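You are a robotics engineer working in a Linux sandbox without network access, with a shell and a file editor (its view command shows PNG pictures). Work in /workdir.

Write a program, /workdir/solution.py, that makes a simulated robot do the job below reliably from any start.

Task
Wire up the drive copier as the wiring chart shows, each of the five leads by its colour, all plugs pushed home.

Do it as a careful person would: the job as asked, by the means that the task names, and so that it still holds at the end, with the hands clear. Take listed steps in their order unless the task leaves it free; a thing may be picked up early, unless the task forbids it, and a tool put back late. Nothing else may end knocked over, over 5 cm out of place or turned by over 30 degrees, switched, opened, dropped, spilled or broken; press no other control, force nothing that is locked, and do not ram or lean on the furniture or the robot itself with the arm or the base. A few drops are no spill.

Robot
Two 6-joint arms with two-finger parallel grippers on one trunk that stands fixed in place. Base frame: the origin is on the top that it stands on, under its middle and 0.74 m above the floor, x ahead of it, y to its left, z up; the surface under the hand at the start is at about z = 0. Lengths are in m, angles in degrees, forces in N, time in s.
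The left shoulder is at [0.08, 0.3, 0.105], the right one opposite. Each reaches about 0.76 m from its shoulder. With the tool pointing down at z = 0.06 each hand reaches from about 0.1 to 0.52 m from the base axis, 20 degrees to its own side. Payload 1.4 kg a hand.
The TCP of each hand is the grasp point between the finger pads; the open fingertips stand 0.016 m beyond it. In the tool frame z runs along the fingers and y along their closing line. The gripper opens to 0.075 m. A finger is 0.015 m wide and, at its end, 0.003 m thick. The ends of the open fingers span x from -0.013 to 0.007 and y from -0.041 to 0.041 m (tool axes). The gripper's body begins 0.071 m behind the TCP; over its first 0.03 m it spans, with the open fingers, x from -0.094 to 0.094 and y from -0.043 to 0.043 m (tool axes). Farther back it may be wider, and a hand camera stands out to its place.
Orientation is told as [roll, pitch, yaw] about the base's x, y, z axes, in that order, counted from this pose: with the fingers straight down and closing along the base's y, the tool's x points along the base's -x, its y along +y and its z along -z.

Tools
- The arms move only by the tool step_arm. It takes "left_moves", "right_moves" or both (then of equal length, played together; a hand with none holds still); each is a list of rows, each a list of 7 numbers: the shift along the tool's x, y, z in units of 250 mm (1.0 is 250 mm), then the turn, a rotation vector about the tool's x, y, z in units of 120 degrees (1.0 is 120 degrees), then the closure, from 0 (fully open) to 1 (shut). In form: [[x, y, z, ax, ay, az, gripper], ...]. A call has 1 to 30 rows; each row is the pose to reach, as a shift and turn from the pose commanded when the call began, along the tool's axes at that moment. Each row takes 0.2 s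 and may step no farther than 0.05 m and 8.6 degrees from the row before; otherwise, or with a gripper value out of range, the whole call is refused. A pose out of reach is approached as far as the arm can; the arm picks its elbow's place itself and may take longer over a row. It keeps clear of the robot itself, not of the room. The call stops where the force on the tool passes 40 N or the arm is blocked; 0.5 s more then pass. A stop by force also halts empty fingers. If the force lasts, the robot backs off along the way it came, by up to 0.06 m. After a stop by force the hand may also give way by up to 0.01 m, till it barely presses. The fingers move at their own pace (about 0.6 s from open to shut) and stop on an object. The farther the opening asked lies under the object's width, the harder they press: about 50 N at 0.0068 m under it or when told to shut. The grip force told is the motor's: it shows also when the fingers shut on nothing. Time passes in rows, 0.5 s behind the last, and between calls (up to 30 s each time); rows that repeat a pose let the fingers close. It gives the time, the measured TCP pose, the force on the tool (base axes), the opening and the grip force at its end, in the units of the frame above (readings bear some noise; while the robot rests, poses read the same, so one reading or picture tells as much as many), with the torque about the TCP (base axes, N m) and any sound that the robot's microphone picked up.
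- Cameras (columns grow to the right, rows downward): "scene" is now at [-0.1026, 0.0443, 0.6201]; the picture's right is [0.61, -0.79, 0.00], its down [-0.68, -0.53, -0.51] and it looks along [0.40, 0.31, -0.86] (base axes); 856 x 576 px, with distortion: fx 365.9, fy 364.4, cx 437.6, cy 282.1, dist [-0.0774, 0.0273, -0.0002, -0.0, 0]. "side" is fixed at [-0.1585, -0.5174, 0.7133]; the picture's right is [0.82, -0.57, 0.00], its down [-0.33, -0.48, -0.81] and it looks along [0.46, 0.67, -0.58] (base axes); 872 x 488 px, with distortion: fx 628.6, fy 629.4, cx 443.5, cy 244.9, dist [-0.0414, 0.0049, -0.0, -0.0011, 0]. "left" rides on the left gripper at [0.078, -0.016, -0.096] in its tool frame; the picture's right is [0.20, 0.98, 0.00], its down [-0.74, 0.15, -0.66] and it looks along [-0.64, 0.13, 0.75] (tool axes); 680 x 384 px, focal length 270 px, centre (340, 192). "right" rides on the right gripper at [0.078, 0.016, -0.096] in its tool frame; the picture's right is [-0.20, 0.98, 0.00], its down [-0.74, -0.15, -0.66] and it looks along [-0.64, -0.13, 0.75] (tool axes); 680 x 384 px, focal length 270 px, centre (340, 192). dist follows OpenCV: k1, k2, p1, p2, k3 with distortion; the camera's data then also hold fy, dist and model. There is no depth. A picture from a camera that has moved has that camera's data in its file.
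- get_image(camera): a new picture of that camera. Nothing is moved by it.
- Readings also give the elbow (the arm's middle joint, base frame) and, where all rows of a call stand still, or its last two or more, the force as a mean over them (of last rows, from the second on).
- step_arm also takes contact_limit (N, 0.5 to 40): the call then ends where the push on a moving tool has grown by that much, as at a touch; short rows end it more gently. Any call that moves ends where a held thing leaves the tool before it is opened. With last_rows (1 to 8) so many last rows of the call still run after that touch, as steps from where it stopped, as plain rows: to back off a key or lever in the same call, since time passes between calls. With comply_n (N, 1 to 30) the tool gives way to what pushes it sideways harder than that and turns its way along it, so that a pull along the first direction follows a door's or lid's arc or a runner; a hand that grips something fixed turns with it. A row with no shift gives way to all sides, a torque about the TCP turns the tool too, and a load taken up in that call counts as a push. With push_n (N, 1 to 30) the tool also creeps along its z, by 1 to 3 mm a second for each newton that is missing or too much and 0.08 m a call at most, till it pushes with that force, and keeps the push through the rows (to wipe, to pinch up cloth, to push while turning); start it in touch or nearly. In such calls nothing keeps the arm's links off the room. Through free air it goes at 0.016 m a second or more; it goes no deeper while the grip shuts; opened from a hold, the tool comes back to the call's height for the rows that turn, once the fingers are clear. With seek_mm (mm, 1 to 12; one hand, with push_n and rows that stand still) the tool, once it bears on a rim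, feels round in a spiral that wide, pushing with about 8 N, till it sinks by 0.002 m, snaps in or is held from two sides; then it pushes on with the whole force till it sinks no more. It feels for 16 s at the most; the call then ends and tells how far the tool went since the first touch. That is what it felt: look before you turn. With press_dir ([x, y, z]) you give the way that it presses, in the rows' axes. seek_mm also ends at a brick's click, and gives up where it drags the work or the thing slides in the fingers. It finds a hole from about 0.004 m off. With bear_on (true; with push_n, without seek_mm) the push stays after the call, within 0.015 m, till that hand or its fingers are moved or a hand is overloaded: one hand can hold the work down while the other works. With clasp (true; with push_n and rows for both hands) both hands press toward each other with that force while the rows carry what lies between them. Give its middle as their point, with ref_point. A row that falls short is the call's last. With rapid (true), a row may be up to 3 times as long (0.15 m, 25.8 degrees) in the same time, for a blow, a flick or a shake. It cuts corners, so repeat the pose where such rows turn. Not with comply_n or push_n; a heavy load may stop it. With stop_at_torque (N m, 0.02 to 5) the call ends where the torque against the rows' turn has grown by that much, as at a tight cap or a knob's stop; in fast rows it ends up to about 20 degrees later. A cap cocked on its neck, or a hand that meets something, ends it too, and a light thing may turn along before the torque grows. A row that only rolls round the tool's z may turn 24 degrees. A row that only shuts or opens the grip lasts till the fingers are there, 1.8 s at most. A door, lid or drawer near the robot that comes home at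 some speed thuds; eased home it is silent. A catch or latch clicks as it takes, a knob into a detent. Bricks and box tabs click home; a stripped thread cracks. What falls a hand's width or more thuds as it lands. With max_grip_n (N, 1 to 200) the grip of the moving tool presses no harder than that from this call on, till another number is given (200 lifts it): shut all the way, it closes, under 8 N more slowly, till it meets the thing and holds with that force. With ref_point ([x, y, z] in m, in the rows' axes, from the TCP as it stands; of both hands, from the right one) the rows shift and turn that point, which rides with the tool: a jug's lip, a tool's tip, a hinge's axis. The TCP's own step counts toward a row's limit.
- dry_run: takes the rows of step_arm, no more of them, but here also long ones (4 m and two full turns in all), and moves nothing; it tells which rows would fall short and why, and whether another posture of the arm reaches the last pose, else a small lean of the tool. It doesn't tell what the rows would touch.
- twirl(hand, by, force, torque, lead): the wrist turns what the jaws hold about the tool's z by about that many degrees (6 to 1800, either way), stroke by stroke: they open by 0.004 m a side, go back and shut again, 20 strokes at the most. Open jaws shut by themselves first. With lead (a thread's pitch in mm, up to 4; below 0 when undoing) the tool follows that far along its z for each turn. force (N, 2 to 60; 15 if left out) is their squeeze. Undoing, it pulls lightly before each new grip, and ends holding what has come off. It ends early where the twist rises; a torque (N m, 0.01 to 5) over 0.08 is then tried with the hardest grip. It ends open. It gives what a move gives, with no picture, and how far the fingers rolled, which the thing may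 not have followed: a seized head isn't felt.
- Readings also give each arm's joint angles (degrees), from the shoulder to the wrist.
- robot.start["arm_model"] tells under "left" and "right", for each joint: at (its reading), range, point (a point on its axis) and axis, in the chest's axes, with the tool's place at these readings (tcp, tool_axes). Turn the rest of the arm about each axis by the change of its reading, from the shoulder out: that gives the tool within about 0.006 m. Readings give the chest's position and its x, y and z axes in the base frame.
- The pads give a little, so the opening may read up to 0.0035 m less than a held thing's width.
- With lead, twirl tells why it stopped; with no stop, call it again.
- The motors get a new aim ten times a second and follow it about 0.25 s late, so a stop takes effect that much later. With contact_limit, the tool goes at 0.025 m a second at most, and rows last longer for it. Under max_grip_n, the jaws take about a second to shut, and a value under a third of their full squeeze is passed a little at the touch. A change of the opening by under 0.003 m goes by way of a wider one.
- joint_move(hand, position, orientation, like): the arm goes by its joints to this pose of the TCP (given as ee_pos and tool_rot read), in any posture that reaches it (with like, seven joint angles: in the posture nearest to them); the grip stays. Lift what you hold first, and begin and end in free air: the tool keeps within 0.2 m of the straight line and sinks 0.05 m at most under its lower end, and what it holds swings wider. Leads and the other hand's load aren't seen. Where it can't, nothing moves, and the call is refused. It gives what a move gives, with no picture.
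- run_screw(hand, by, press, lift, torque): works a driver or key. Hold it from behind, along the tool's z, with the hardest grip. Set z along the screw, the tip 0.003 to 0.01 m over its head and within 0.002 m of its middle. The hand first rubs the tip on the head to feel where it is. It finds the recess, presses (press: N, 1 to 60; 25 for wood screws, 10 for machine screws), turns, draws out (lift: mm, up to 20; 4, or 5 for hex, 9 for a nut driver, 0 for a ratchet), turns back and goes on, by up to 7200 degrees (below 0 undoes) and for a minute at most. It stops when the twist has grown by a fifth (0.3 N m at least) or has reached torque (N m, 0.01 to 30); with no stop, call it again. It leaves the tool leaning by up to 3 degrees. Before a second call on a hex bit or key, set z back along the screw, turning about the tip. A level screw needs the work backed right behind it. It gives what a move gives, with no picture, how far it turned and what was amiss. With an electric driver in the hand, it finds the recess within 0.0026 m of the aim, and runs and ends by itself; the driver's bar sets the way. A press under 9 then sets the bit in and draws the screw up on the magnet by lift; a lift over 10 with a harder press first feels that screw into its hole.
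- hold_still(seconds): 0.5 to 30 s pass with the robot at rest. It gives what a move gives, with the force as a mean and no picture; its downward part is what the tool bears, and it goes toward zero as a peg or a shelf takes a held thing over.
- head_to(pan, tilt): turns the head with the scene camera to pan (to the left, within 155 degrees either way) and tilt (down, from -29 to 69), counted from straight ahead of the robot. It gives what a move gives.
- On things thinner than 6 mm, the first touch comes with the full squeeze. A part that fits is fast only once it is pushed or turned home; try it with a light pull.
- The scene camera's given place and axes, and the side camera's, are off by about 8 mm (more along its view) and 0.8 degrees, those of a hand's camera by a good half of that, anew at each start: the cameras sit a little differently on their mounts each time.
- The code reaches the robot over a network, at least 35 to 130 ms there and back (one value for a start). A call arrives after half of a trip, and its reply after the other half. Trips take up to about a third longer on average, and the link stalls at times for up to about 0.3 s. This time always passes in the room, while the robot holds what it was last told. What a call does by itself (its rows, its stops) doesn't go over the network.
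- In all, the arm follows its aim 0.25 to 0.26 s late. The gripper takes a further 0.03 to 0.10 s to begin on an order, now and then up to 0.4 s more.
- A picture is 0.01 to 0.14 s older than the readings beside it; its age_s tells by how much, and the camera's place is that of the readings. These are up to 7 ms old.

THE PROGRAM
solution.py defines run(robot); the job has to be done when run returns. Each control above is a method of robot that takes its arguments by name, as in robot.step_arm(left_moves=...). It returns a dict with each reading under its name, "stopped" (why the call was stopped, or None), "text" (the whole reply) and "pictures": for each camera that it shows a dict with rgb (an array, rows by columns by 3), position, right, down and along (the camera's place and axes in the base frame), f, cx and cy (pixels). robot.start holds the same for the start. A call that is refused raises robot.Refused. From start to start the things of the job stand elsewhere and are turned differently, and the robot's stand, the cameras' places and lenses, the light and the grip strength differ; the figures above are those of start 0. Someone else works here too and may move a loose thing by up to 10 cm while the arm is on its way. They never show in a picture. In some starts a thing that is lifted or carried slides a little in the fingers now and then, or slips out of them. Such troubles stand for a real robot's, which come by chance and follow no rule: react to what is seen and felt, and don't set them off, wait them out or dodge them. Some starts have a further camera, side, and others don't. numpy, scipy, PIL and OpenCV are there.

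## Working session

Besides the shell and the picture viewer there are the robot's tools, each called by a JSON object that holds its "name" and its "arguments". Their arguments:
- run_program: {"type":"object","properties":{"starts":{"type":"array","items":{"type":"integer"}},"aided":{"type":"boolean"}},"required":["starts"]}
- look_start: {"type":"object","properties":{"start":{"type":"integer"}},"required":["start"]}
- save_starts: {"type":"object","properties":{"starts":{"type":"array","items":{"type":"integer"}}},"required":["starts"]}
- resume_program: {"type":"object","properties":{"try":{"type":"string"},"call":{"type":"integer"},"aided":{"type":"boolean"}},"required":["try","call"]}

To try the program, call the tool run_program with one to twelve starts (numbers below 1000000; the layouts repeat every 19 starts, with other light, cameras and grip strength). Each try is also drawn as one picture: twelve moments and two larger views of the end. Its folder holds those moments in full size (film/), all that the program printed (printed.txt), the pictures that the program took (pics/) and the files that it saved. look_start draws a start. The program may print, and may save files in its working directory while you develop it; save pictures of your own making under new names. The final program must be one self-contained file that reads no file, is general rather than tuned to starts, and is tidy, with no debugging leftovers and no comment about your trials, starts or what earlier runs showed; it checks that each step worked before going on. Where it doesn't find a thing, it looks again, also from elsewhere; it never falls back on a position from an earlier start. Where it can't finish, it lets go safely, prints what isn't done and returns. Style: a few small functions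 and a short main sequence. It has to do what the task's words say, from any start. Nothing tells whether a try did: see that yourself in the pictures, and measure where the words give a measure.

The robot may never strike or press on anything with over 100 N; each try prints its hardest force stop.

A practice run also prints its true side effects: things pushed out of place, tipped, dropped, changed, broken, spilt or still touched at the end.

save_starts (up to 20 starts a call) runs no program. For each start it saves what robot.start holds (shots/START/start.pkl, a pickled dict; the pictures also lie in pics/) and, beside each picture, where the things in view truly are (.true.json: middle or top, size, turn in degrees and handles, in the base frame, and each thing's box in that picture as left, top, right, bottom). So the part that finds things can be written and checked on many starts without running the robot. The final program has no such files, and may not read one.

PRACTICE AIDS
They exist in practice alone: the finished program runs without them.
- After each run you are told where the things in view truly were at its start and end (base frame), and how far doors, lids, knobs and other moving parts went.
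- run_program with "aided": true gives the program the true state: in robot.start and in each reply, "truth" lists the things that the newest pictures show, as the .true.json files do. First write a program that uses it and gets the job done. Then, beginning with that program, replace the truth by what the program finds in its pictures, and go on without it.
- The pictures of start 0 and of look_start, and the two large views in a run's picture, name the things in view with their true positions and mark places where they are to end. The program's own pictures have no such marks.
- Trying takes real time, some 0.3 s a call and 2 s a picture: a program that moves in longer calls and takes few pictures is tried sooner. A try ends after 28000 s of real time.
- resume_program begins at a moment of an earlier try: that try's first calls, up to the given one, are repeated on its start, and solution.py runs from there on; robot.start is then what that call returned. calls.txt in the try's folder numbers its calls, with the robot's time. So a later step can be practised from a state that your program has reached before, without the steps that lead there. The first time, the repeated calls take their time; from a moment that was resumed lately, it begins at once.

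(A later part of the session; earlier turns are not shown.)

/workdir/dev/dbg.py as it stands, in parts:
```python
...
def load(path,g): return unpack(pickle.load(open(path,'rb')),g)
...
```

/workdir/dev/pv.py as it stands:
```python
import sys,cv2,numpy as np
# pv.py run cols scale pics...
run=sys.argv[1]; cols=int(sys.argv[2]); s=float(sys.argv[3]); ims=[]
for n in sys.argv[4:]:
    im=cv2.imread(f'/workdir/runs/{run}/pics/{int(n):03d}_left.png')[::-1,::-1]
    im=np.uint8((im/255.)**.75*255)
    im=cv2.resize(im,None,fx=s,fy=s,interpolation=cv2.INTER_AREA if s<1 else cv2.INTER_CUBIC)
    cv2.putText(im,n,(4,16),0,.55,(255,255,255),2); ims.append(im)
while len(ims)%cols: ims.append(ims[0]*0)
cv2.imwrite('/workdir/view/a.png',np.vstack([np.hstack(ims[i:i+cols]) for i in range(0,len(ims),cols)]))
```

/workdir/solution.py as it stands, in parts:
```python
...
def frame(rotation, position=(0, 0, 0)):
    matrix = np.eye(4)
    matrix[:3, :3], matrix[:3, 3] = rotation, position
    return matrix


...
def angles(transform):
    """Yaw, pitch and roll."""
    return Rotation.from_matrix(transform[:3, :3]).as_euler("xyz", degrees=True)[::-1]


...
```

{"name": "run_program", "arguments": {"starts": [3812,3813,3814,3815,3816,3817,3818,570001,665004,760005,855008,950014]}}

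```text
start 3812: the program ran to its end; ended at 433 s after 380 calls; force stops 0; side effects: none; picture: runs/038_start3812/film.png
truly, at the start (base frame, m): yellow network lead middle [0.36, 0.35, 0.003]; yellow network plug middle [0.36, 0.548, 0.007], turned 0.0 degrees; yellow network plug middle [0.36, 0.152, 0.007], turned 180.0 degrees; red power lead middle [0.276, 0.426, 0.003]; red power plug middle [0.261, 0.623, 0.006], turned 4.0 degrees; red power plug middle [0.289, 0.229, 0.006], turned -176.0 degrees; green data lead middle [0.238, 0.322, 0.003]; green data plug middle [0.25, 0.518, 0.005], turned -3.0 degrees; green data plug middle [0.227, 0.125, 0.005], turned 177.0 degrees; black power lead middle [0.219, 0.407, 0.003]; black power plug middle [0.218, 0.604, 0.006], turned 0.0 degrees; black power plug middle [0.22, 0.21, 0.006], turned -180.0 degrees; blue data lead middle [0.175, 0.411, 0.003]; blue data plug middle [0.178, 0.608, 0.005], turned -1.0 degrees; blue data plug middle [0.17, 0.214, 0.005], turned 179.0 degrees; knurled board screw middle [0.336, -0.272, 0.02], turned -90.0 degrees
truly, at the end (base frame, m): yellow network lead middle [0.286, 0.248, 0.012]; yellow network plug middle [0.388, 0.321, 0.026], turned -90.0 degrees; yellow network plug middle [0.388, 0.171, 0.026], turned -90.0 degrees; red power lead middle [0.282, 0.446, 0.012]; red power plug middle [0.385, 0.489, 0.025], turned -90.0 degrees; red power plug middle [0.385, 0.435, 0.026], turned -90.0 degrees; green data lead middle [0.281, 0.303, 0.013]; green data plug middle [0.385, 0.359, 0.026], turned -90.0 degrees; green data plug middle [0.385, 0.252, 0.026], turned -90.0 degrees; black power lead middle [0.28, 0.55, 0.011]; black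 power plug middle [0.385, 0.581, 0.025], turned -90.0 degrees; black power plug middle [0.385, 0.525, 0.026], turned -90.0 degrees; blue data lead middle [0.293, 0.503, 0.016]; blue data plug middle [0.384, 0.618, 0.026], turned -86.0 degrees; blue data plug middle [0.385, 0.397, 0.026], turned -90.0 degrees; knurled board screw middle [0.336, -0.272, 0.02], turned -90.0 degrees

start 3813: the program ran to its end; ended at 515 s after 460 calls; force stops 0; side effects: none; picture: runs/038_start3813/film.png
truly, at the start (base frame, m): yellow network lead middle [0.339, 0.3, 0.003]; yellow network plug middle [0.341, 0.498, 0.007], turned -3.0 degrees; yellow network plug middle [0.344, 0.102, 0.007], turned -178.0 degrees; red power lead middle [0.297, 0.356, 0.003]; red power plug middle [0.289, 0.553, 0.006], turned 2.0 degrees; red power plug middle [0.305, 0.16, 0.006], turned -173.0 degrees; green data lead middle [0.258, 0.326, 0.003]; green data plug middle [0.25, 0.522, 0.005], turned 2.0 degrees; green data plug middle [0.267, 0.129, 0.005], turned -178.0 degrees; black power lead middle [0.323, 0.423, 0.003]; black power plug middle [0.338, 0.62, 0.006], turned -4.0 degrees; black power plug middle [0.311, 0.227, 0.006], turned 179.0 degrees; blue data lead middle [0.187, 0.441, 0.003]; blue data plug middle [0.204, 0.637, 0.005], turned -5.0 degrees; blue data plug middle [0.168, 0.245, 0.005], turned 175.0 degrees; knurled board screw middle [0.336, -0.272, 0.02], turned -90.0 degrees
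truly, at the end (base frame, m): yellow network lead middle [0.286, 0.248, 0.012]; yellow network plug middle [0.388, 0.321, 0.026], turned -90.0 degrees; yellow network plug middle [0.388, 0.171, 0.026], turned -90.0 degrees; red power lead middle [0.283, 0.444, 0.012]; red power plug middle [0.385, 0.489, 0.025], turned -90.0 degrees; red power plug middle [0.385, 0.435, 0.026], turned -90.0 degrees; green data lead middle [0.281, 0.304, 0.013]; green data plug middle [0.385, 0.359, 0.026], turned -90.0 degrees; green data plug middle [0.385, 0.252, 0.026], turned -90.0 degrees; black power lead middle [0.293, 0.515, 0.013]; black power plug middle [0.385, 0.58, 0.026], turned -88.0 degrees; black power plug middle [0.385, 0.525, 0.025], turned -90.0 degrees; blue data lead middle [0.293, 0.502, 0.017]; blue data plug middle [0.385, 0.618, 0.026], turned -88.0 degrees; blue data plug middle [0.385, 0.397, 0.026], turned -90.0 degrees; knurled board screw middle [0.336, -0.272, 0.02], turned -90.0 degrees

start 3814: the program ran to its end; ended at 464 s after 397 calls; force stops 0; side effects: none; picture: runs/038_start3814/film.png
truly, at the start (base frame, m): yellow network lead middle [0.347, 0.344, 0.003]; yellow network plug middle [0.363, 0.541, 0.007], turned 2.0 degrees; yellow network plug middle [0.332, 0.147, 0.007], turned -178.0 degrees; red power lead middle [0.337, 0.421, 0.003]; red power plug middle [0.325, 0.617, 0.006], turned 6.0 degrees; red power plug middle [0.362, 0.229, 0.006], turned -160.0 degrees; green data lead middle [0.243, 0.315, 0.003]; green data plug middle [0.24, 0.512, 0.005], turned 1.0 degrees; green data plug middle [0.246, 0.118, 0.005], turned 178.0 degrees; black power lead middle [0.252, 0.439, 0.004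]; black power plug middle [0.271, 0.635, 0.006], turned -4.0 degrees; black power plug middle [0.212, 0.247, 0.006], turned 162.0 degrees; blue data lead middle [0.149, 0.346, 0.003]; blue data plug middle [0.18, 0.54, 0.005], turned -9.0 degrees; blue data plug middle [0.116, 0.152, 0.005], turned 171.0 degrees; knurled board screw middle [0.336, -0.272, 0.02], turned -90.0 degrees
truly, at the end (base frame, m): yellow network lead middle [0.286, 0.248, 0.012]; yellow network plug middle [0.388, 0.321, 0.026], turned -90.0 degrees; yellow network plug middle [0.388, 0.171, 0.026], turned -90.0 degrees; red power lead middle [0.282, 0.451, 0.013]; red power plug middle [0.385, 0.489, 0.025], turned -90.0 degrees; red power plug middle [0.385, 0.435, 0.026], turned -90.0 degrees; green data lead middle [0.281, 0.304, 0.013]; green data plug middle [0.385, 0.359, 0.025], turned -90.0 degrees; green data plug middle [0.385, 0.252, 0.026], turned -90.0 degrees; black power lead middle [0.28, 0.552, 0.011]; black power plug middle [0.385, 0.581, 0.026], turned -90.0 degrees; black power plug middle [0.385, 0.525, 0.025], turned -90.0 degrees; blue data lead middle [0.295, 0.511, 0.018]; blue data plug middle [0.385, 0.619, 0.026], turned -88.0 degrees; blue data plug middle [0.385, 0.397, 0.026], turned -90.0 degrees; knurled board screw middle [0.336, -0.272, 0.02], turned -90.0 degrees

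start 3815: the program ran to its end; ended at 432 s after 378 calls; force stops 0; side effects: none; picture: runs/038_start3815/film.png
truly, at the start (base frame, m): yellow network lead middle [0.328, 0.356, 0.003]; yellow network plug middle [0.342, 0.554, 0.007], turned -4.0 degrees; yellow network plug middle [0.315, 0.159, 0.007], turned 176.0 degrees; red power lead middle [0.294, 0.442, 0.003]; red power plug middle [0.29, 0.64, 0.006], turned 1.0 degrees; red power plug middle [0.295, 0.245, 0.006], turned -179.0 degrees; green data lead middle [0.246, 0.278, 0.003]; green data plug middle [0.255, 0.474, 0.005], turned -2.0 degrees; green data plug middle [0.239, 0.081, 0.005], turned 178.0 degrees; black power lead middle [0.219, 0.398, 0.003]; black power plug middle [0.22, 0.595, 0.006], turned 0.0 degrees; black power plug middle [0.217, 0.201, 0.006], turned 180.0 degrees; blue data lead middle [0.158, 0.295, 0.003]; blue data plug middle [0.131, 0.49, 0.005], turned 8.0 degrees; blue data plug middle [0.183, 0.1, 0.005], turned -172.0 degrees; knurled board screw middle [0.336, -0.272, 0.02], turned -90.0 degrees
truly, at the end (base frame, m): yellow network lead middle [0.286, 0.248, 0.012]; yellow network plug middle [0.388, 0.321, 0.026], turned -90.0 degrees; yellow network plug middle [0.388, 0.171, 0.026], turned -90.0 degrees; red power lead middle [0.281, 0.451, 0.012]; red power plug middle [0.385, 0.489, 0.026], turned -90.0 degrees; red power plug middle [0.385, 0.435, 0.026], turned -90.0 degrees; green data lead middle [0.281, 0.304, 0.013]; green data plug middle [0.385, 0.359, 0.026], turned -90.0 degrees; green data plug middle [0.385, 0.252, 0.026], turned -90.0 degrees; black power lead middle [0.28, 0.56, 0.011]; black power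 plug middle [0.385, 0.581, 0.025], turned -90.0 degrees; black power plug middle [0.385, 0.525, 0.025], turned -90.0 degrees; blue data lead middle [0.294, 0.506, 0.017]; blue data plug middle [0.385, 0.618, 0.026], turned -88.0 degrees; blue data plug middle [0.385, 0.397, 0.026], turned -90.0 degrees; knurled board screw middle [0.336, -0.272, 0.02], turned -90.0 degrees

start 3816: the program ran to its end; ended at 469 s after 381 calls; force stops 0; side effects: none; picture: runs/038_start3816/film.png
truly, at the start (base frame, m): yellow network lead middle [0.339, 0.43, 0.003]; yellow network plug middle [0.349, 0.628, 0.007], turned -1.0 degrees; yellow network plug middle [0.303, 0.238, 0.007], turned 162.0 degrees; red power lead middle [0.354, 0.313, 0.003]; red power plug middle [0.365, 0.51, 0.006], turned -4.0 degrees; red power plug middle [0.339, 0.116, 0.006], turned 176.0 degrees; green data lead middle [0.27, 0.36, 0.003]; green data plug middle [0.256, 0.556, 0.007], turned 5.0 degrees; green data plug middle [0.287, 0.164, 0.005], turned -174.0 degrees; black power lead middle [0.241, 0.437, 0.003]; black power plug middle [0.254, 0.634, 0.006], turned -6.0 degrees; black power plug middle [0.231, 0.24, 0.006], turned 177.0 degrees; blue data lead middle [0.188, 0.314, 0.003]; blue data plug middle [0.192, 0.511, 0.005], turned -1.0 degrees; blue data plug middle [0.182, 0.117, 0.005], turned 179.0 degrees; knurled board screw middle [0.336, -0.272, 0.02], turned -90.0 degrees
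truly, at the end (base frame, m): yellow network lead middle [0.286, 0.247, 0.013]; yellow network plug middle [0.388, 0.321, 0.026], turned -90.0 degrees; yellow network plug middle [0.388, 0.171, 0.026], turned -90.0 degrees; red power lead middle [0.287, 0.482, 0.012]; red power plug middle [0.385, 0.489, 0.025], turned -90.0 degrees; red power plug middle [0.385, 0.435, 0.026], turned -90.0 degrees; green data lead middle [0.281, 0.303, 0.013]; green data plug middle [0.385, 0.359, 0.026], turned -90.0 degrees; green data plug middle [0.385, 0.252, 0.025], turned -90.0 degrees; black power lead middle [0.29, 0.524, 0.012]; black power plug middle [0.385, 0.581, 0.026], turned -90.0 degrees; black power plug middle [0.385, 0.525, 0.026], turned -90.0 degrees; blue data lead middle [0.294, 0.507, 0.016]; blue data plug middle [0.385, 0.618, 0.026], turned -88.0 degrees; blue data plug middle [0.385, 0.397, 0.025], turned -90.0 degrees; knurled board screw middle [0.336, -0.272, 0.02], turned -90.0 degrees

start 3817: the program ran to its end; ended at 437 s after 377 calls; force stops 0; side effects: none; picture: runs/038_start3817/film.png
truly, at the start (base frame, m): yellow network lead middle [0.348, 0.416, 0.003]; yellow network plug middle [0.345, 0.614, 0.007], turned 1.0 degrees; yellow network plug middle [0.35, 0.218, 0.007], turned -179.0 degrees; red power lead middle [0.333, 0.323, 0.003]; red power plug middle [0.315, 0.519, 0.006], turned 9.0 degrees; red power plug middle [0.333, 0.126, 0.006], turned 179.0 degrees; green data lead middle [0.233, 0.366, 0.003]; green data plug middle [0.243, 0.562, 0.005], turned -3.0 degrees; green data plug middle [0.224, 0.169, 0.005], turned 176.0 degrees; black power lead middle [0.193, 0.435, 0.003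]; black power plug middle [0.17, 0.631, 0.006], turned 7.0 degrees; black power plug middle [0.217, 0.24, 0.006], turned -173.0 degrees; blue data lead middle [0.168, 0.27, 0.003]; blue data plug middle [0.211, 0.462, 0.005], turned -15.0 degrees; blue data plug middle [0.134, 0.076, 0.005], turned 170.0 degrees; knurled board screw middle [0.336, -0.272, 0.02], turned -90.0 degrees
truly, at the end (base frame, m): yellow network lead middle [0.286, 0.247, 0.013]; yellow network plug middle [0.388, 0.321, 0.026], turned -90.0 degrees; yellow network plug middle [0.388, 0.171, 0.026], turned -90.0 degrees; red power lead middle [0.285, 0.441, 0.012]; red power plug middle [0.385, 0.489, 0.025], turned -90.0 degrees; red power plug middle [0.385, 0.435, 0.026], turned -90.0 degrees; green data lead middle [0.281, 0.303, 0.012]; green data plug middle [0.385, 0.359, 0.026], turned -90.0 degrees; green data plug middle [0.385, 0.252, 0.025], turned -90.0 degrees; black power lead middle [0.283, 0.536, 0.013]; black power plug middle [0.385, 0.581, 0.025], turned -90.0 degrees; black power plug middle [0.385, 0.525, 0.026], turned -90.0 degrees; blue data lead middle [0.295, 0.506, 0.013]; blue data plug middle [0.385, 0.619, 0.026], turned -88.0 degrees; blue data plug middle [0.385, 0.397, 0.025], turned -90.0 degrees; knurled board screw middle [0.336, -0.272, 0.02], turned -90.0 degrees

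start 3818: the program ran to its end; ended at 452 s after 388 calls; force stops 0; side effects: none; picture: runs/038_start3818/film.png
truly, at the start (base frame, m): yellow network lead middle [0.33, 0.389, 0.003]; yellow network plug middle [0.337, 0.586, 0.007], turned -2.0 degrees; yellow network plug middle [0.323, 0.191, 0.007], turned 178.0 degrees; red power lead middle [0.292, 0.449, 0.003]; red power plug middle [0.3, 0.647, 0.006], turned -3.0 degrees; red power plug middle [0.282, 0.253, 0.006], turned 178.0 degrees; green data lead middle [0.272, 0.354, 0.003]; green data plug middle [0.27, 0.551, 0.005], turned 1.0 degrees; green data plug middle [0.277, 0.157, 0.005], turned -178.0 degrees; black power lead middle [0.212, 0.433, 0.003]; black power plug middle [0.2, 0.63, 0.006], turned 3.0 degrees; black power plug middle [0.223, 0.237, 0.006], turned -177.0 degrees; blue data lead middle [0.178, 0.372, 0.003]; blue data plug middle [0.187, 0.568, 0.005], turned -3.0 degrees; blue data plug middle [0.167, 0.175, 0.005], turned 177.0 degrees; knurled board screw middle [0.336, -0.272, 0.02], turned -90.0 degrees
truly, at the end (base frame, m): yellow network lead middle [0.286, 0.247, 0.012]; yellow network plug middle [0.388, 0.321, 0.026], turned -90.0 degrees; yellow network plug middle [0.388, 0.171, 0.026], turned -90.0 degrees; red power lead middle [0.281, 0.453, 0.012]; red power plug middle [0.385, 0.489, 0.026], turned -90.0 degrees; red power plug middle [0.385, 0.435, 0.025], turned -90.0 degrees; green data lead middle [0.281, 0.304, 0.013]; green data plug middle [0.385, 0.359, 0.026], turned -90.0 degrees; green data plug middle [0.385, 0.252, 0.026], turned -90.0 degrees; black power lead middle [0.281, 0.545, 0.012]; black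 power plug middle [0.385, 0.581, 0.026], turned -90.0 degrees; black power plug middle [0.385, 0.525, 0.025], turned -90.0 degrees; blue data lead middle [0.294, 0.506, 0.017]; blue data plug middle [0.385, 0.618, 0.026], turned -88.0 degrees; blue data plug middle [0.385, 0.397, 0.026], turned -90.0 degrees; knurled board screw middle [0.336, -0.272, 0.02], turned -90.0 degrees

start 570001: the program ran to its end; ended at 489 s after 492 calls; force stops 0; side effects: none; picture: runs/038_start570001/film.png
truly, at the start (base frame, m): yellow network lead middle [0.334, 0.394, 0.003]; yellow network plug middle [0.333, 0.592, 0.007], turned 0.0 degrees; yellow network plug middle [0.336, 0.196, 0.007], turned -179.0 degrees; red power lead middle [0.293, 0.448, 0.003]; red power plug middle [0.294, 0.646, 0.006], turned -1.0 degrees; red power plug middle [0.29, 0.251, 0.006], turned 179.0 degrees; green data lead middle [0.261, 0.326, 0.003]; green data plug middle [0.253, 0.523, 0.005], turned 3.0 degrees; green data plug middle [0.27, 0.129, 0.005], turned -177.0 degrees; black power lead middle [0.194, 0.44, 0.003]; black power plug middle [0.237, 0.632, 0.006], turned -12.0 degrees; black power plug middle [0.148, 0.248, 0.006], turned 171.0 degrees; blue data lead middle [0.179, 0.276, 0.004]; blue data plug middle [0.161, 0.469, 0.005], turned -8.0 degrees; blue data plug middle [0.211, 0.082, 0.005], turned -175.0 degrees; knurled board screw middle [0.336, -0.272, 0.02], turned -90.0 degrees
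truly, at the end (base frame, m): yellow network lead middle [0.286, 0.247, 0.012]; yellow network plug middle [0.388, 0.321, 0.026], turned -90.0 degrees; yellow network plug middle [0.388, 0.171, 0.026], turned -90.0 degrees; red power lead middle [0.282, 0.447, 0.012]; red power plug middle [0.385, 0.489, 0.026], turned -90.0 degrees; red power plug middle [0.385, 0.435, 0.026], turned -90.0 degrees; green data lead middle [0.281, 0.303, 0.013]; green data plug middle [0.385, 0.359, 0.026], turned -90.0 degrees; green data plug middle [0.385, 0.252, 0.025], turned -90.0 degrees; black power lead middle [0.28, 0.554, 0.013]; black power plug middle [0.385, 0.581, 0.026], turned -90.0 degrees; black power plug middle [0.385, 0.525, 0.026], turned -90.0 degrees; blue data lead middle [0.294, 0.506, 0.014]; blue data plug middle [0.384, 0.618, 0.026], turned -87.0 degrees; blue data plug middle [0.385, 0.397, 0.026], turned -90.0 degrees; knurled board screw middle [0.336, -0.272, 0.02], turned -90.0 degrees

start 665004: the program ran to its end; ended at 475 s after 376 calls; force stops 0; side effects: none; picture: runs/038_start665004/film.png
truly, at the start (base frame, m): yellow network lead middle [0.338, 0.363, 0.004]; yellow network plug middle [0.316, 0.559, 0.007], turned 0.0 degrees; yellow network plug middle [0.353, 0.168, 0.007], turned -178.0 degrees; red power lead middle [0.329, 0.448, 0.003]; red power plug middle [0.36, 0.638, 0.006], turned 2.0 degrees; red power plug middle [0.301, 0.26, 0.006], turned -172.0 degrees; green data lead middle [0.255, 0.364, 0.003]; green data plug middle [0.245, 0.561, 0.005], turned 3.0 degrees; green data plug middle [0.266, 0.167, 0.005], turned -177.0 degrees; black power lead middle [0.176, 0.44, 0.003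]; black power plug middle [0.193, 0.636, 0.006], turned -5.0 degrees; black power plug middle [0.16, 0.243, 0.006], turned 175.0 degrees; blue data lead middle [0.159, 0.325, 0.003]; blue data plug middle [0.164, 0.522, 0.005], turned 1.0 degrees; blue data plug middle [0.144, 0.129, 0.005], turned 175.0 degrees; knurled board screw middle [0.336, -0.272, 0.02], turned -90.0 degrees
truly, at the end (base frame, m): yellow network lead middle [0.286, 0.248, 0.012]; yellow network plug middle [0.388, 0.321, 0.026], turned -90.0 degrees; yellow network plug middle [0.388, 0.171, 0.026], turned -90.0 degrees; red power lead middle [0.328, 0.421, 0.011]; red power plug middle [0.385, 0.488, 0.026], turned -87.0 degrees; red power plug middle [0.385, 0.435, 0.026], turned -89.0 degrees; green data lead middle [0.281, 0.304, 0.013]; green data plug middle [0.385, 0.359, 0.026], turned -90.0 degrees; green data plug middle [0.385, 0.252, 0.026], turned -90.0 degrees; black power lead middle [0.284, 0.533, 0.012]; black power plug middle [0.385, 0.581, 0.025], turned -90.0 degrees; black power plug middle [0.385, 0.525, 0.026], turned -90.0 degrees; blue data lead middle [0.3, 0.516, 0.019]; blue data plug middle [0.385, 0.619, 0.026], turned -89.0 degrees; blue data plug middle [0.385, 0.397, 0.025], turned -90.0 degrees; knurled board screw middle [0.336, -0.272, 0.02], turned -90.0 degrees

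start 760005: the program ran to its end; ended at 456 s after 386 calls; force stops 0; side effects: none; picture: runs/038_start760005/film.png
truly, at the start (base frame, m): yellow network lead middle [0.339, 0.355, 0.004]; yellow network plug middle [0.327, 0.551, 0.007], turned -6.0 degrees; yellow network plug middle [0.362, 0.159, 0.007], turned -177.0 degrees; red power lead middle [0.327, 0.431, 0.003]; red power plug middle [0.363, 0.613, 0.006], turned 15.0 degrees; red power plug middle [0.301, 0.247, 0.006], turned -172.0 degrees; green data lead middle [0.246, 0.325, 0.003]; green data plug middle [0.253, 0.521, 0.005], turned -2.0 degrees; green data plug middle [0.24, 0.127, 0.005], turned 178.0 degrees; black power lead middle [0.211, 0.445, 0.003]; black power plug middle [0.203, 0.642, 0.006], turned 2.0 degrees; black power plug middle [0.219, 0.248, 0.006], turned -178.0 degrees; blue data lead middle [0.143, 0.357, 0.003]; blue data plug middle [0.1, 0.55, 0.005], turned 12.0 degrees; blue data plug middle [0.184, 0.165, 0.005], turned -168.0 degrees; knurled board screw middle [0.336, -0.272, 0.02], turned -90.0 degrees
truly, at the end (base frame, m): yellow network lead middle [0.286, 0.248, 0.013]; yellow network plug middle [0.388, 0.321, 0.026], turned -90.0 degrees; yellow network plug middle [0.388, 0.171, 0.026], turned -90.0 degrees; red power lead middle [0.324, 0.414, 0.013]; red power plug middle [0.385, 0.488, 0.026], turned -86.0 degrees; red power plug middle [0.385, 0.435, 0.026], turned -90.0 degrees; green data lead middle [0.281, 0.303, 0.013]; green data plug middle [0.385, 0.359, 0.026], turned -90.0 degrees; green data plug middle [0.385, 0.252, 0.026], turned -90.0 degrees; black power lead middle [0.281, 0.56, 0.012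]; black power plug middle [0.385, 0.581, 0.025], turned -90.0 degrees; black power plug middle [0.385, 0.525, 0.025], turned -90.0 degrees; blue data lead middle [0.293, 0.506, 0.024]; blue data plug middle [0.384, 0.618, 0.026], turned -88.0 degrees; blue data plug middle [0.385, 0.397, 0.026], turned -90.0 degrees; knurled board screw middle [0.336, -0.272, 0.02], turned -90.0 degrees

start 855008: the program ran to its end; ended at 475 s after 418 calls; force stops 0; side effects: none; picture: runs/038_start855008/film.png
truly, at the start (base frame, m): yellow network lead middle [0.328, 0.301, 0.003]; yellow network plug middle [0.313, 0.498, 0.007], turned 4.0 degrees; yellow network plug middle [0.343, 0.103, 0.007], turned -176.0 degrees; red power lead middle [0.346, 0.43, 0.003]; red power plug middle [0.333, 0.627, 0.006], turned 3.0 degrees; red power plug middle [0.357, 0.233, 0.006], turned -177.0 degrees; green data lead middle [0.24, 0.268, 0.003]; green data plug middle [0.24, 0.465, 0.005], turned -1.0 degrees; green data plug middle [0.243, 0.071, 0.005], turned -179.0 degrees; black power lead middle [0.189, 0.45, 0.004]; black power plug middle [0.169, 0.646, 0.006], turned 5.0 degrees; black power plug middle [0.204, 0.254, 0.006], turned -179.0 degrees; blue data lead middle [0.216, 0.449, 0.003]; blue data plug middle [0.271, 0.638, 0.005], turned -18.0 degrees; blue data plug middle [0.158, 0.261, 0.005], turned 164.0 degrees; knurled board screw middle [0.336, -0.272, 0.02], turned -90.0 degrees
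truly, at the end (base frame, m): yellow network lead middle [0.286, 0.247, 0.012]; yellow network plug middle [0.388, 0.321, 0.026], turned -90.0 degrees; yellow network plug middle [0.388, 0.171, 0.026], turned -90.0 degrees; red power lead middle [0.282, 0.445, 0.012]; red power plug middle [0.385, 0.489, 0.026], turned -90.0 degrees; red power plug middle [0.385, 0.435, 0.026], turned -90.0 degrees; green data lead middle [0.281, 0.304, 0.013]; green data plug middle [0.385, 0.359, 0.026], turned -90.0 degrees; green data plug middle [0.385, 0.252, 0.026], turned -90.0 degrees; black power lead middle [0.28, 0.549, 0.011]; black power plug middle [0.385, 0.581, 0.025], turned -90.0 degrees; black power plug middle [0.385, 0.525, 0.025], turned -90.0 degrees; blue data lead middle [0.294, 0.505, 0.016]; blue data plug middle [0.385, 0.618, 0.026], turned -88.0 degrees; blue data plug middle [0.385, 0.397, 0.026], turned -90.0 degrees; knurled board screw middle [0.336, -0.272, 0.02], turned -90.0 degrees

start 950014: the program ran to its end; ended at 474 s after 399 calls; force stops 0; side effects: none; picture: runs/038_start950014/film.png
truly, at the start (base frame, m): yellow network lead middle [0.347, 0.344, 0.003]; yellow network plug middle [0.363, 0.541, 0.007], turned 2.0 degrees; yellow network plug middle [0.332, 0.147, 0.007], turned -178.0 degrees; red power lead middle [0.337, 0.421, 0.003]; red power plug middle [0.325, 0.617, 0.006], turned 6.0 degrees; red power plug middle [0.362, 0.229, 0.006], turned -160.0 degrees; green data lead middle [0.243, 0.315, 0.003]; green data plug middle [0.24, 0.512, 0.005], turned 1.0 degrees; green data plug middle [0.246, 0.118, 0.005], turned 178.0 degrees; black power lead middle [0.252, 0.439, 0.004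]; black power plug middle [0.271, 0.635, 0.006], turned -4.0 degrees; black power plug middle [0.212, 0.247, 0.006], turned 162.0 degrees; blue data lead middle [0.149, 0.346, 0.003]; blue data plug middle [0.18, 0.54, 0.005], turned -9.0 degrees; blue data plug middle [0.116, 0.152, 0.005], turned 171.0 degrees; knurled board screw middle [0.336, -0.272, 0.02], turned -90.0 degrees
truly, at the end (base frame, m): yellow network lead middle [0.286, 0.247, 0.012]; yellow network plug middle [0.388, 0.321, 0.026], turned -90.0 degrees; yellow network plug middle [0.388, 0.171, 0.026], turned -90.0 degrees; red power lead middle [0.283, 0.445, 0.012]; red power plug middle [0.385, 0.489, 0.026], turned -90.0 degrees; red power plug middle [0.385, 0.435, 0.026], turned -90.0 degrees; green data lead middle [0.281, 0.303, 0.013]; green data plug middle [0.385, 0.359, 0.026], turned -90.0 degrees; green data plug middle [0.385, 0.252, 0.026], turned -90.0 degrees; black power lead middle [0.28, 0.553, 0.011]; black power plug middle [0.385, 0.581, 0.026], turned -90.0 degrees; black power plug middle [0.385, 0.525, 0.025], turned -90.0 degrees; blue data lead middle [0.294, 0.506, 0.017]; blue data plug middle [0.384, 0.618, 0.026], turned -88.0 degrees; blue data plug middle [0.385, 0.397, 0.026], turned -90.0 degrees; knurled board screw middle [0.336, -0.272, 0.02], turned -90.0 degrees
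```

```bash
cd /workdir && cat runs/038_*/printed.txt | wc -c; sed -n 40,75p runs/038_start570001/calls.txt | cut -c1-260; ls runs/038_start570001/pics | head -8; cat runs/038_start570001/pics/$(ls runs/038_start570001/pics | grep json | tail -1) | head -c 900
```

```text
0
40 50.3 s get_image
41 52.1 s dry_run
42 53.3 s step_arm
43 53.4 s get_image
44 53.8 s dry_run
45 53.9 s dry_run
46 54.0 s dry_run
47 56.8 s step_arm
48 56.9 s get_image
49 57.3 s dry_run
50 59.9 s step_arm
51 61.6 s step_arm
52 61.7 s dry_run
53 64.1 s step_arm
54 64.2 s dry_run
55 68.0 s step_arm
56 68.1 s get_image
57 68.3 s dry_run
58 70.3 s step_arm
59 70.4 s get_image
60 70.7 s get_image
61 72.8 s step_arm
62 74.2 s step_arm
63 74.3 s get_image
64 77.5 s step_arm
65 79.1 s step_arm
66 80.7 s step_arm
67 80.8 s dry_run
68 85.6 s step_arm
69 85.7 s get_image
70 86.1 s dry_run
71 86.2 s dry_run
72 86.3 s dry_run
73 89.9 s step_arm
74 90.0 s get_image
75 90.3 s dry_run
000_left.json
000_left.png
000_right.json
000_right.png
000_scene.json
000_scene.png
000_side.json
000_side.png
{"position": [0.2562, 0.1515, 0.1526], "right": [-0.2009, 0.9777, -0.0607], "down": [0.4249, 0.1427, 0.8939], "along": [0.8827, 0.1538, -0.4441], "f": 270.4, "cx": 340.0, "cy": 192.0, "age_s": 0.087}
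```

```bash
cd /workdir && cat > dev/tl.py <<'E'
import sys,glob,json,numpy as np
sys.path.insert(0,'/workdir')
import solution as S
from scipy.spatial.transform import Rotation
Y=np.array([.620,.582,.526,.490,.436,.398,.360,.322,.253,.172])
cam=S.frame(Rotation.from_matrix(np.array([[0.20,0.98,0],[-0.74,0.15,-0.66],[-0.64,0.13,0.75]]).T).as_matrix(),[0.078,-0.016,-0.096])
for d in sorted(glob.glob('/workdir/runs/'+sys.argv[1])):
    out=[]
    for f in sorted(glob.glob(d+'/pics/*_left.json'))[14:]:
        j=json.load(open(f)); n=int(f.split('/')[-1][:3])
        C=S.frame(Rotation.from_matrix(np.c_[j['right'],j['down'],j['along']]).as_matrix(),j['position'])
        H=C@np.linalg.inv(cam)@S.TOOL_TO_HAND
        x,y,z=H[:3,3]; yaw,p,r=S.angles(H); i=abs(Y-y).argmin()
        if z>0.095: k='.'
        elif x>0.345 and abs(yaw)<12 and z<0.037: k=f's{i}'
        elif x>0.345 and abs(yaw)<12 and 8<p<22 and z>0.06: k=f'I{i}'
        elif abs(x-0.3)<0.02 and abs(yaw)<10 and 18<p<32 and z<0.065: k=f'P'
        elif 18<p<32 and z>0.067: k=f'L({n})'
        else: k=f'h({n})' if len(sys.argv)>2 else 'h'
        if out and out[-1][0]==k: out[-1][1]+=1
        else: out.append([k,1,n])
    print(d.split('/')[-1],' '.join((k if c==1 else f'{k}x{c}')+(f'@{n}' if len(sys.argv)>2 and k[0] in 'sI' else '') for k,c,n in out if k!='.'))
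E
python3 dev/tl.py '038*'; python3 dev/tl.py '037*'
```

```text
038_start3812 h h P hx2 s3 h P hx2 s4 h P hx2 s1 h P hx2 s2 h P hx2 s0 h P hx2 s5 h L(253) h P hx2 s9 h P hx2 s7 h P hx2 s6x5 h P hx2 s8 I1x2 I2 I3 I4 I5 I6 I7 I8 I9
038_start3813 h h P s1x3 h P hx2 s2 h P s3x3 h P hx2 s4 h P s0x3 h L(228) hx2 P hx2 s5x3 h L(291) h P hx2 s9 h P hx2 s7 h P hx2 s6x5 h P h L(432) I8 h P hx2 s8 I1x2 I2 I3 I4 I5 I6 I7 I8 I9
038_start3814 h h P hx2 s3 h P hx2 s4 h P hx2 s1 h P hx2 s2 h P hx2 s5 h P hx2 s0x7 h L(280) h P hx2 s9 h P hx2 s7 h P hx2 s6 h P s8x3 I1x2 I2 I3 I4 I5 I6 I7 I8 I9
038_start3815 h h P hx2 s3 h P hx2 s4 h P hx2 s1x4 h P hx2 s2 h P hx2 s5 h P s0x3 h L(263) h P hx2 s9 h P hx2 s7 h P hx2 s6 h P hx2 s8 I1x2 I2 I3 I4 I5 I6 I7 I8 I9
038_start3816 h h P hx3 hx5 h P hx3 h P hx3 hx5 h P hx3 hx2 h P hx3 hx5 hx5 hx5 I0x2 I2x2 hx5 I9
038_start3817 h h P hx2 s3 h P hx2 s4 h P hx2 s5 h P hx2 s0 h P hx2 s1 h P hx2 s2 h L(256) h P hx2 s9 h P hx2 s7 h P hx2 s6 h P hx2 s8 I1x2 I2 I3 I4 I5 I6 I7 I8 I9
038_start3818 h h P hx2 s3 h P hx2 s4 h P hx2 s1 h P hx2 s2 h P hx2 s5 h P hx2 s0 h L(266) h P hx2 s9 h P hx2 s7x3 h P hx2 s6 h P hx2 s8 I1x2 I2 I3 I4 I5 I6 I7 I8 I9
038_start570001 h h P hx2 s3 h P hx2 s4 h P hx2 s5 h L(218) h P hx2 s0 h P hx2 s1 h L(326) h P hx2 s2 h L(379) h P hx2 s9 h P hx2 s7 h P hx2 s6 h P hx2 s8 I1x2 I2 I3 I4 I5 I6 I7 I8 I9
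038_start665004 h h P hx2 s3 h P hx2 s4 h P hx2 s1 h P hx2 s2 h P hx2 s5 h P hx2 s0 h L(255) h P hx2 s9 h P hx2 s7 h P hx2 s6 h P hx2 s8 I1x2 I2 I3 I4 I5 I6 I7 I8 I9
038_start760005 h h P hx2 s3 h P hx2 s4 h P hx2 s1 h P hx2 s2 h P hx2 s5x3 h P hx2 s0 h L(270) h P hx2 s9 h P hx2 s7 h P hx2 s6 h P hx2 s8 I1x2 I2 I3 I4 I5 I6 I7 I8 I9
038_start855008 h h P s3x3 h P hx2 s4 h P hx2 s1 h P hx2 s2 h P s0 h s0 h L(238) h P hx2 s5x3 h L(300) h P hx2 s9 h P hx2 s7 h P hx2 s6 h P hx2 s8 I1x2 I2 I3 I4 I5 I6 I7 I8 I9
038_start950014 h h P hx2 s3 h P hx2 s4 h P hx2 s1 h P hx2 s2 h P hx2 s5 h P hx2 s0 h L(268) h P hx2 s9 h P hx2 s7 h P hx2 s6x3 h P hx2 s8 I1x2 I2 I3 I4 I5 I6 I7 I8 I9
037_start3800 h h P hx2 s3 h P hx2 s4 h P hx2 s5x3 h P hx2 s0 h P hx2 s1 h P hx2 s2 h L(256) h P hx2 s9 h P hx2 s7 h P hx2 s6 h P hx2 s8 I1x2 I2 I3 I4 I5 I6 I7 I8 I9
037_start3801 h h P hx2 s3 h P hx2 s4 h P hx2 s5 h P hx2 s0 h P hx2 s1 h P hx2 s2 h L(307) h P hx2 s9 h P hx2 s7 h P hx2 s6 h P hx2 s8 I1x2 I2 I3 I4 I5 I6 I7 I8 I9
037_start3802 h h P hx2 s3 h P hx2 s4 h P hx2 s1 h P hx2 s2 h P hx2 s5 h P hx2 s0 h L(254) h P hx2 s9 h P hx2 s7 h P hx2 s6 h P hx2 s8 I1x2 I2 I3 I4 I5 I6 I7 I8 I9
037_start3803 h h P hx3 h P hx3 h P hx3 h P hx3 h P hx3 h P hx3 h L(255) h P hx3 h P hx3 h P hx3 hx5 I0x2 I2 I3 I4 I5 I6 I7 I8 I9
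037_start3804 h h P hx2 s3 h P hx2 s4 h P hx2 s1 h P hx2 s2 h P hx2 s5 h P hx2 s0 h L(266) h P hx2 s9 h P hx2 s7 h P hx2 s6 h P hx2 s8 I1x2 I2 I3 I4 I5 I6 I7 I8 I9
037_start3805 h h P hx2 s3 h P hx2 s4 h P hx2 s1 h P hx2 s2 h P hx2 s5 h P hx3 h L(269) h P hx2 s9 h P hx2 s7 h P hx2 s6 h P hx2 s8 I1x2 I2 I3 I4 I5 I6 I7 I8 I9
037_start3806 h h P hx2 s3 h P hx2 s4 h P hx2 s1 hx2 P hx2 s2 h P hx2 s5 h P hx2 s0 h L(261) h P hx2 s9 h P hx2 s7 h P hx2 s6 h P hx2 s8 I1x2 I2 I3 I4 I5 I6 I7 I8 I9
037_start3807 h h P hx2 s3 h P hx2 s4 h P hx2 s1 h P hx2 s2 h P hx2 s5x5 h P hx2 s0 h L(265) h P hx2 s9 h P hx2 s7 h P hx2 s6 h P hx2 s8 I1x2 I2 I3 I4 I5 I6 I7 I8 I9
037_start3808 h h P hx2 s3 h P hx2 s4 h P hx2 s1 h P hx2 s2 h P hx2 s0 h L(240) h P hx2 s5 h L(293) h P hx2 s9 h P h L(357) I7 h P hx2 s7 h P hx2 s6 h P hx2 s8 I1x2 I2 I3 I4 I5 I6 I7 I8 I9
037_start3809 h h P hx2 s3 h P hx2 s4 h P hx2 s5x3 h P hx2 s0x2 h P hx2 s1 h P hx2 s2 h L(273) h P hx2 s9 h P hx2 s7 h P hx2 s6 h P s8x3 I1x2 I2 I3 I4 I5 I6 I7 I8 I9
037_start3810 h h P hx2 s3 h P hx2 s4 h P s1x3 h P hx2 s2 h P hx2 s5 h P s0x3 h L(279) h P hx2 s9 h P hx2 s7 h P hx2 s6 h P hx2 s8x3 I1x2 I2 I3 I4 I5 I6 I7 I8 I9
037_start3811 h h P hx2 s3 h P hx2 s4 h P hx2 s1 h P hx2 s2 h P hx2 s5x4 h P hx2 s0 h L(269) h P hx2 s9 h P hx2 s7 h P hx2 s6 L(370) I6 h P hx2 s6 h P s8x3 I1x2 I2 I3 I4 I5 I6 I7 I8 I9
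```

```bash
cd /workdir && for r in 3813 570001 855008 3816; do python3 dev/tl.py 038_start$r v; done; ls runs/038_start3813/pics | grep left.png | tail -22 | tr '\n' ' '
```

```text
038_start3813 h(32) h(57) P s1x3@70 h(91) P h(107) h(108) s2@112 h(125) P s3x3@141 h(158) P h(170) h(171) s4@179 h(191) P s0x3@203 h(221) L(228) h(242) h(247) P h(259) h(260) s5x3@264 h(281) L(291) h(311) P h(323) h(324) s9@328 h(339) P h(351) h(352) s7@356 h(369) P h(384) h(385) s6x5@390 h(417) P h(428) L(432) I8@444 h(452) P h(464) h(465) s8@468 I1x2@474 I2@480 I3@483 I4@486 I5@490 I6@493 I7@496 I8@499 I9@502
038_start570001 h(32) h(57) P h(70) h(71) s3@74 h(87) P h(100) h(101) s4@105 h(118) P h(131) h(132) s5@135 h(178) L(218) h(232) P h(244) h(245) s0@248 h(260) P h(272) h(273) s1@277 h(301) L(326) h(340) P h(352) h(353) s2@356 h(368) L(379) h(395) P h(411) h(413) s9@416 h(427) P h(439) h(440) s7@443 h(455) P h(466) h(467) s6@471 h(482) P h(494) h(495) s8@498 I1x2@505 I2@511 I3@514 I4@517 I5@520 I6@523 I7@526 I8@529 I9@532
038_start855008 h(32) h(57) P s3x3@73 h(90) P h(105) h(106) s4@109 h(122) P h(135) h(136) s1@142 h(155) P h(166) h(167) s2@170 h(183) P s0@198 h(199) s0@202 h(215) L(238) h(252) P h(265) h(266) s5x3@270 h(289) L(300) h(320) P h(333) h(334) s9@338 h(349) P h(361) h(362) s7@365 h(377) P h(388) h(389) s6@393 h(404) P h(417) h(418) s8@424 I1x2@431 I2@437 I3@440 I4@443 I5@446 I6@449 I7@452 I8@455 I9@458
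038_start3816 h(32) h(57) P h(71) h(72) h(75) h(88) h(98) h(101) h(102) h(107) h(120) P h(132) h(133) h(137) h(149) P h(162) h(163) h(167) h(180) h(189) h(192) h(193) h(200) h(215) P h(229) h(230) h(234) h(246) h(256) h(273) P h(286) h(287) h(290) h(302) h(311) h(314) h(315) h(319) h(334) h(344) h(347) h(348) h(352) h(370) h(379) h(382) h(383) h(386) I0x2@393 I2x2@399 h(405) h(408) h(411) h(414) h(418) I9@421
412_left.png 417_left.png 425_left.png 428_left.png 432_left.png 444_left.png 447_left.png 452_left.png 461_left.png 464_left.png 465_left.png 468_left.png 474_left.png 477_left.png 480_left.png 483_left.png 486_left.png 490_left.png 493_left.png 496_left.png 499_left.png 502_left.png 
```

```bash
cd /workdir && python3 dev/pv.py 038_start3813 2 1 425 428 461 464 452 499 && cp view/a.png view/b.png && python3 dev/pv.py 038_start570001 3 0.7 178 218 232 301 326 340
```

```text
(no output)
```

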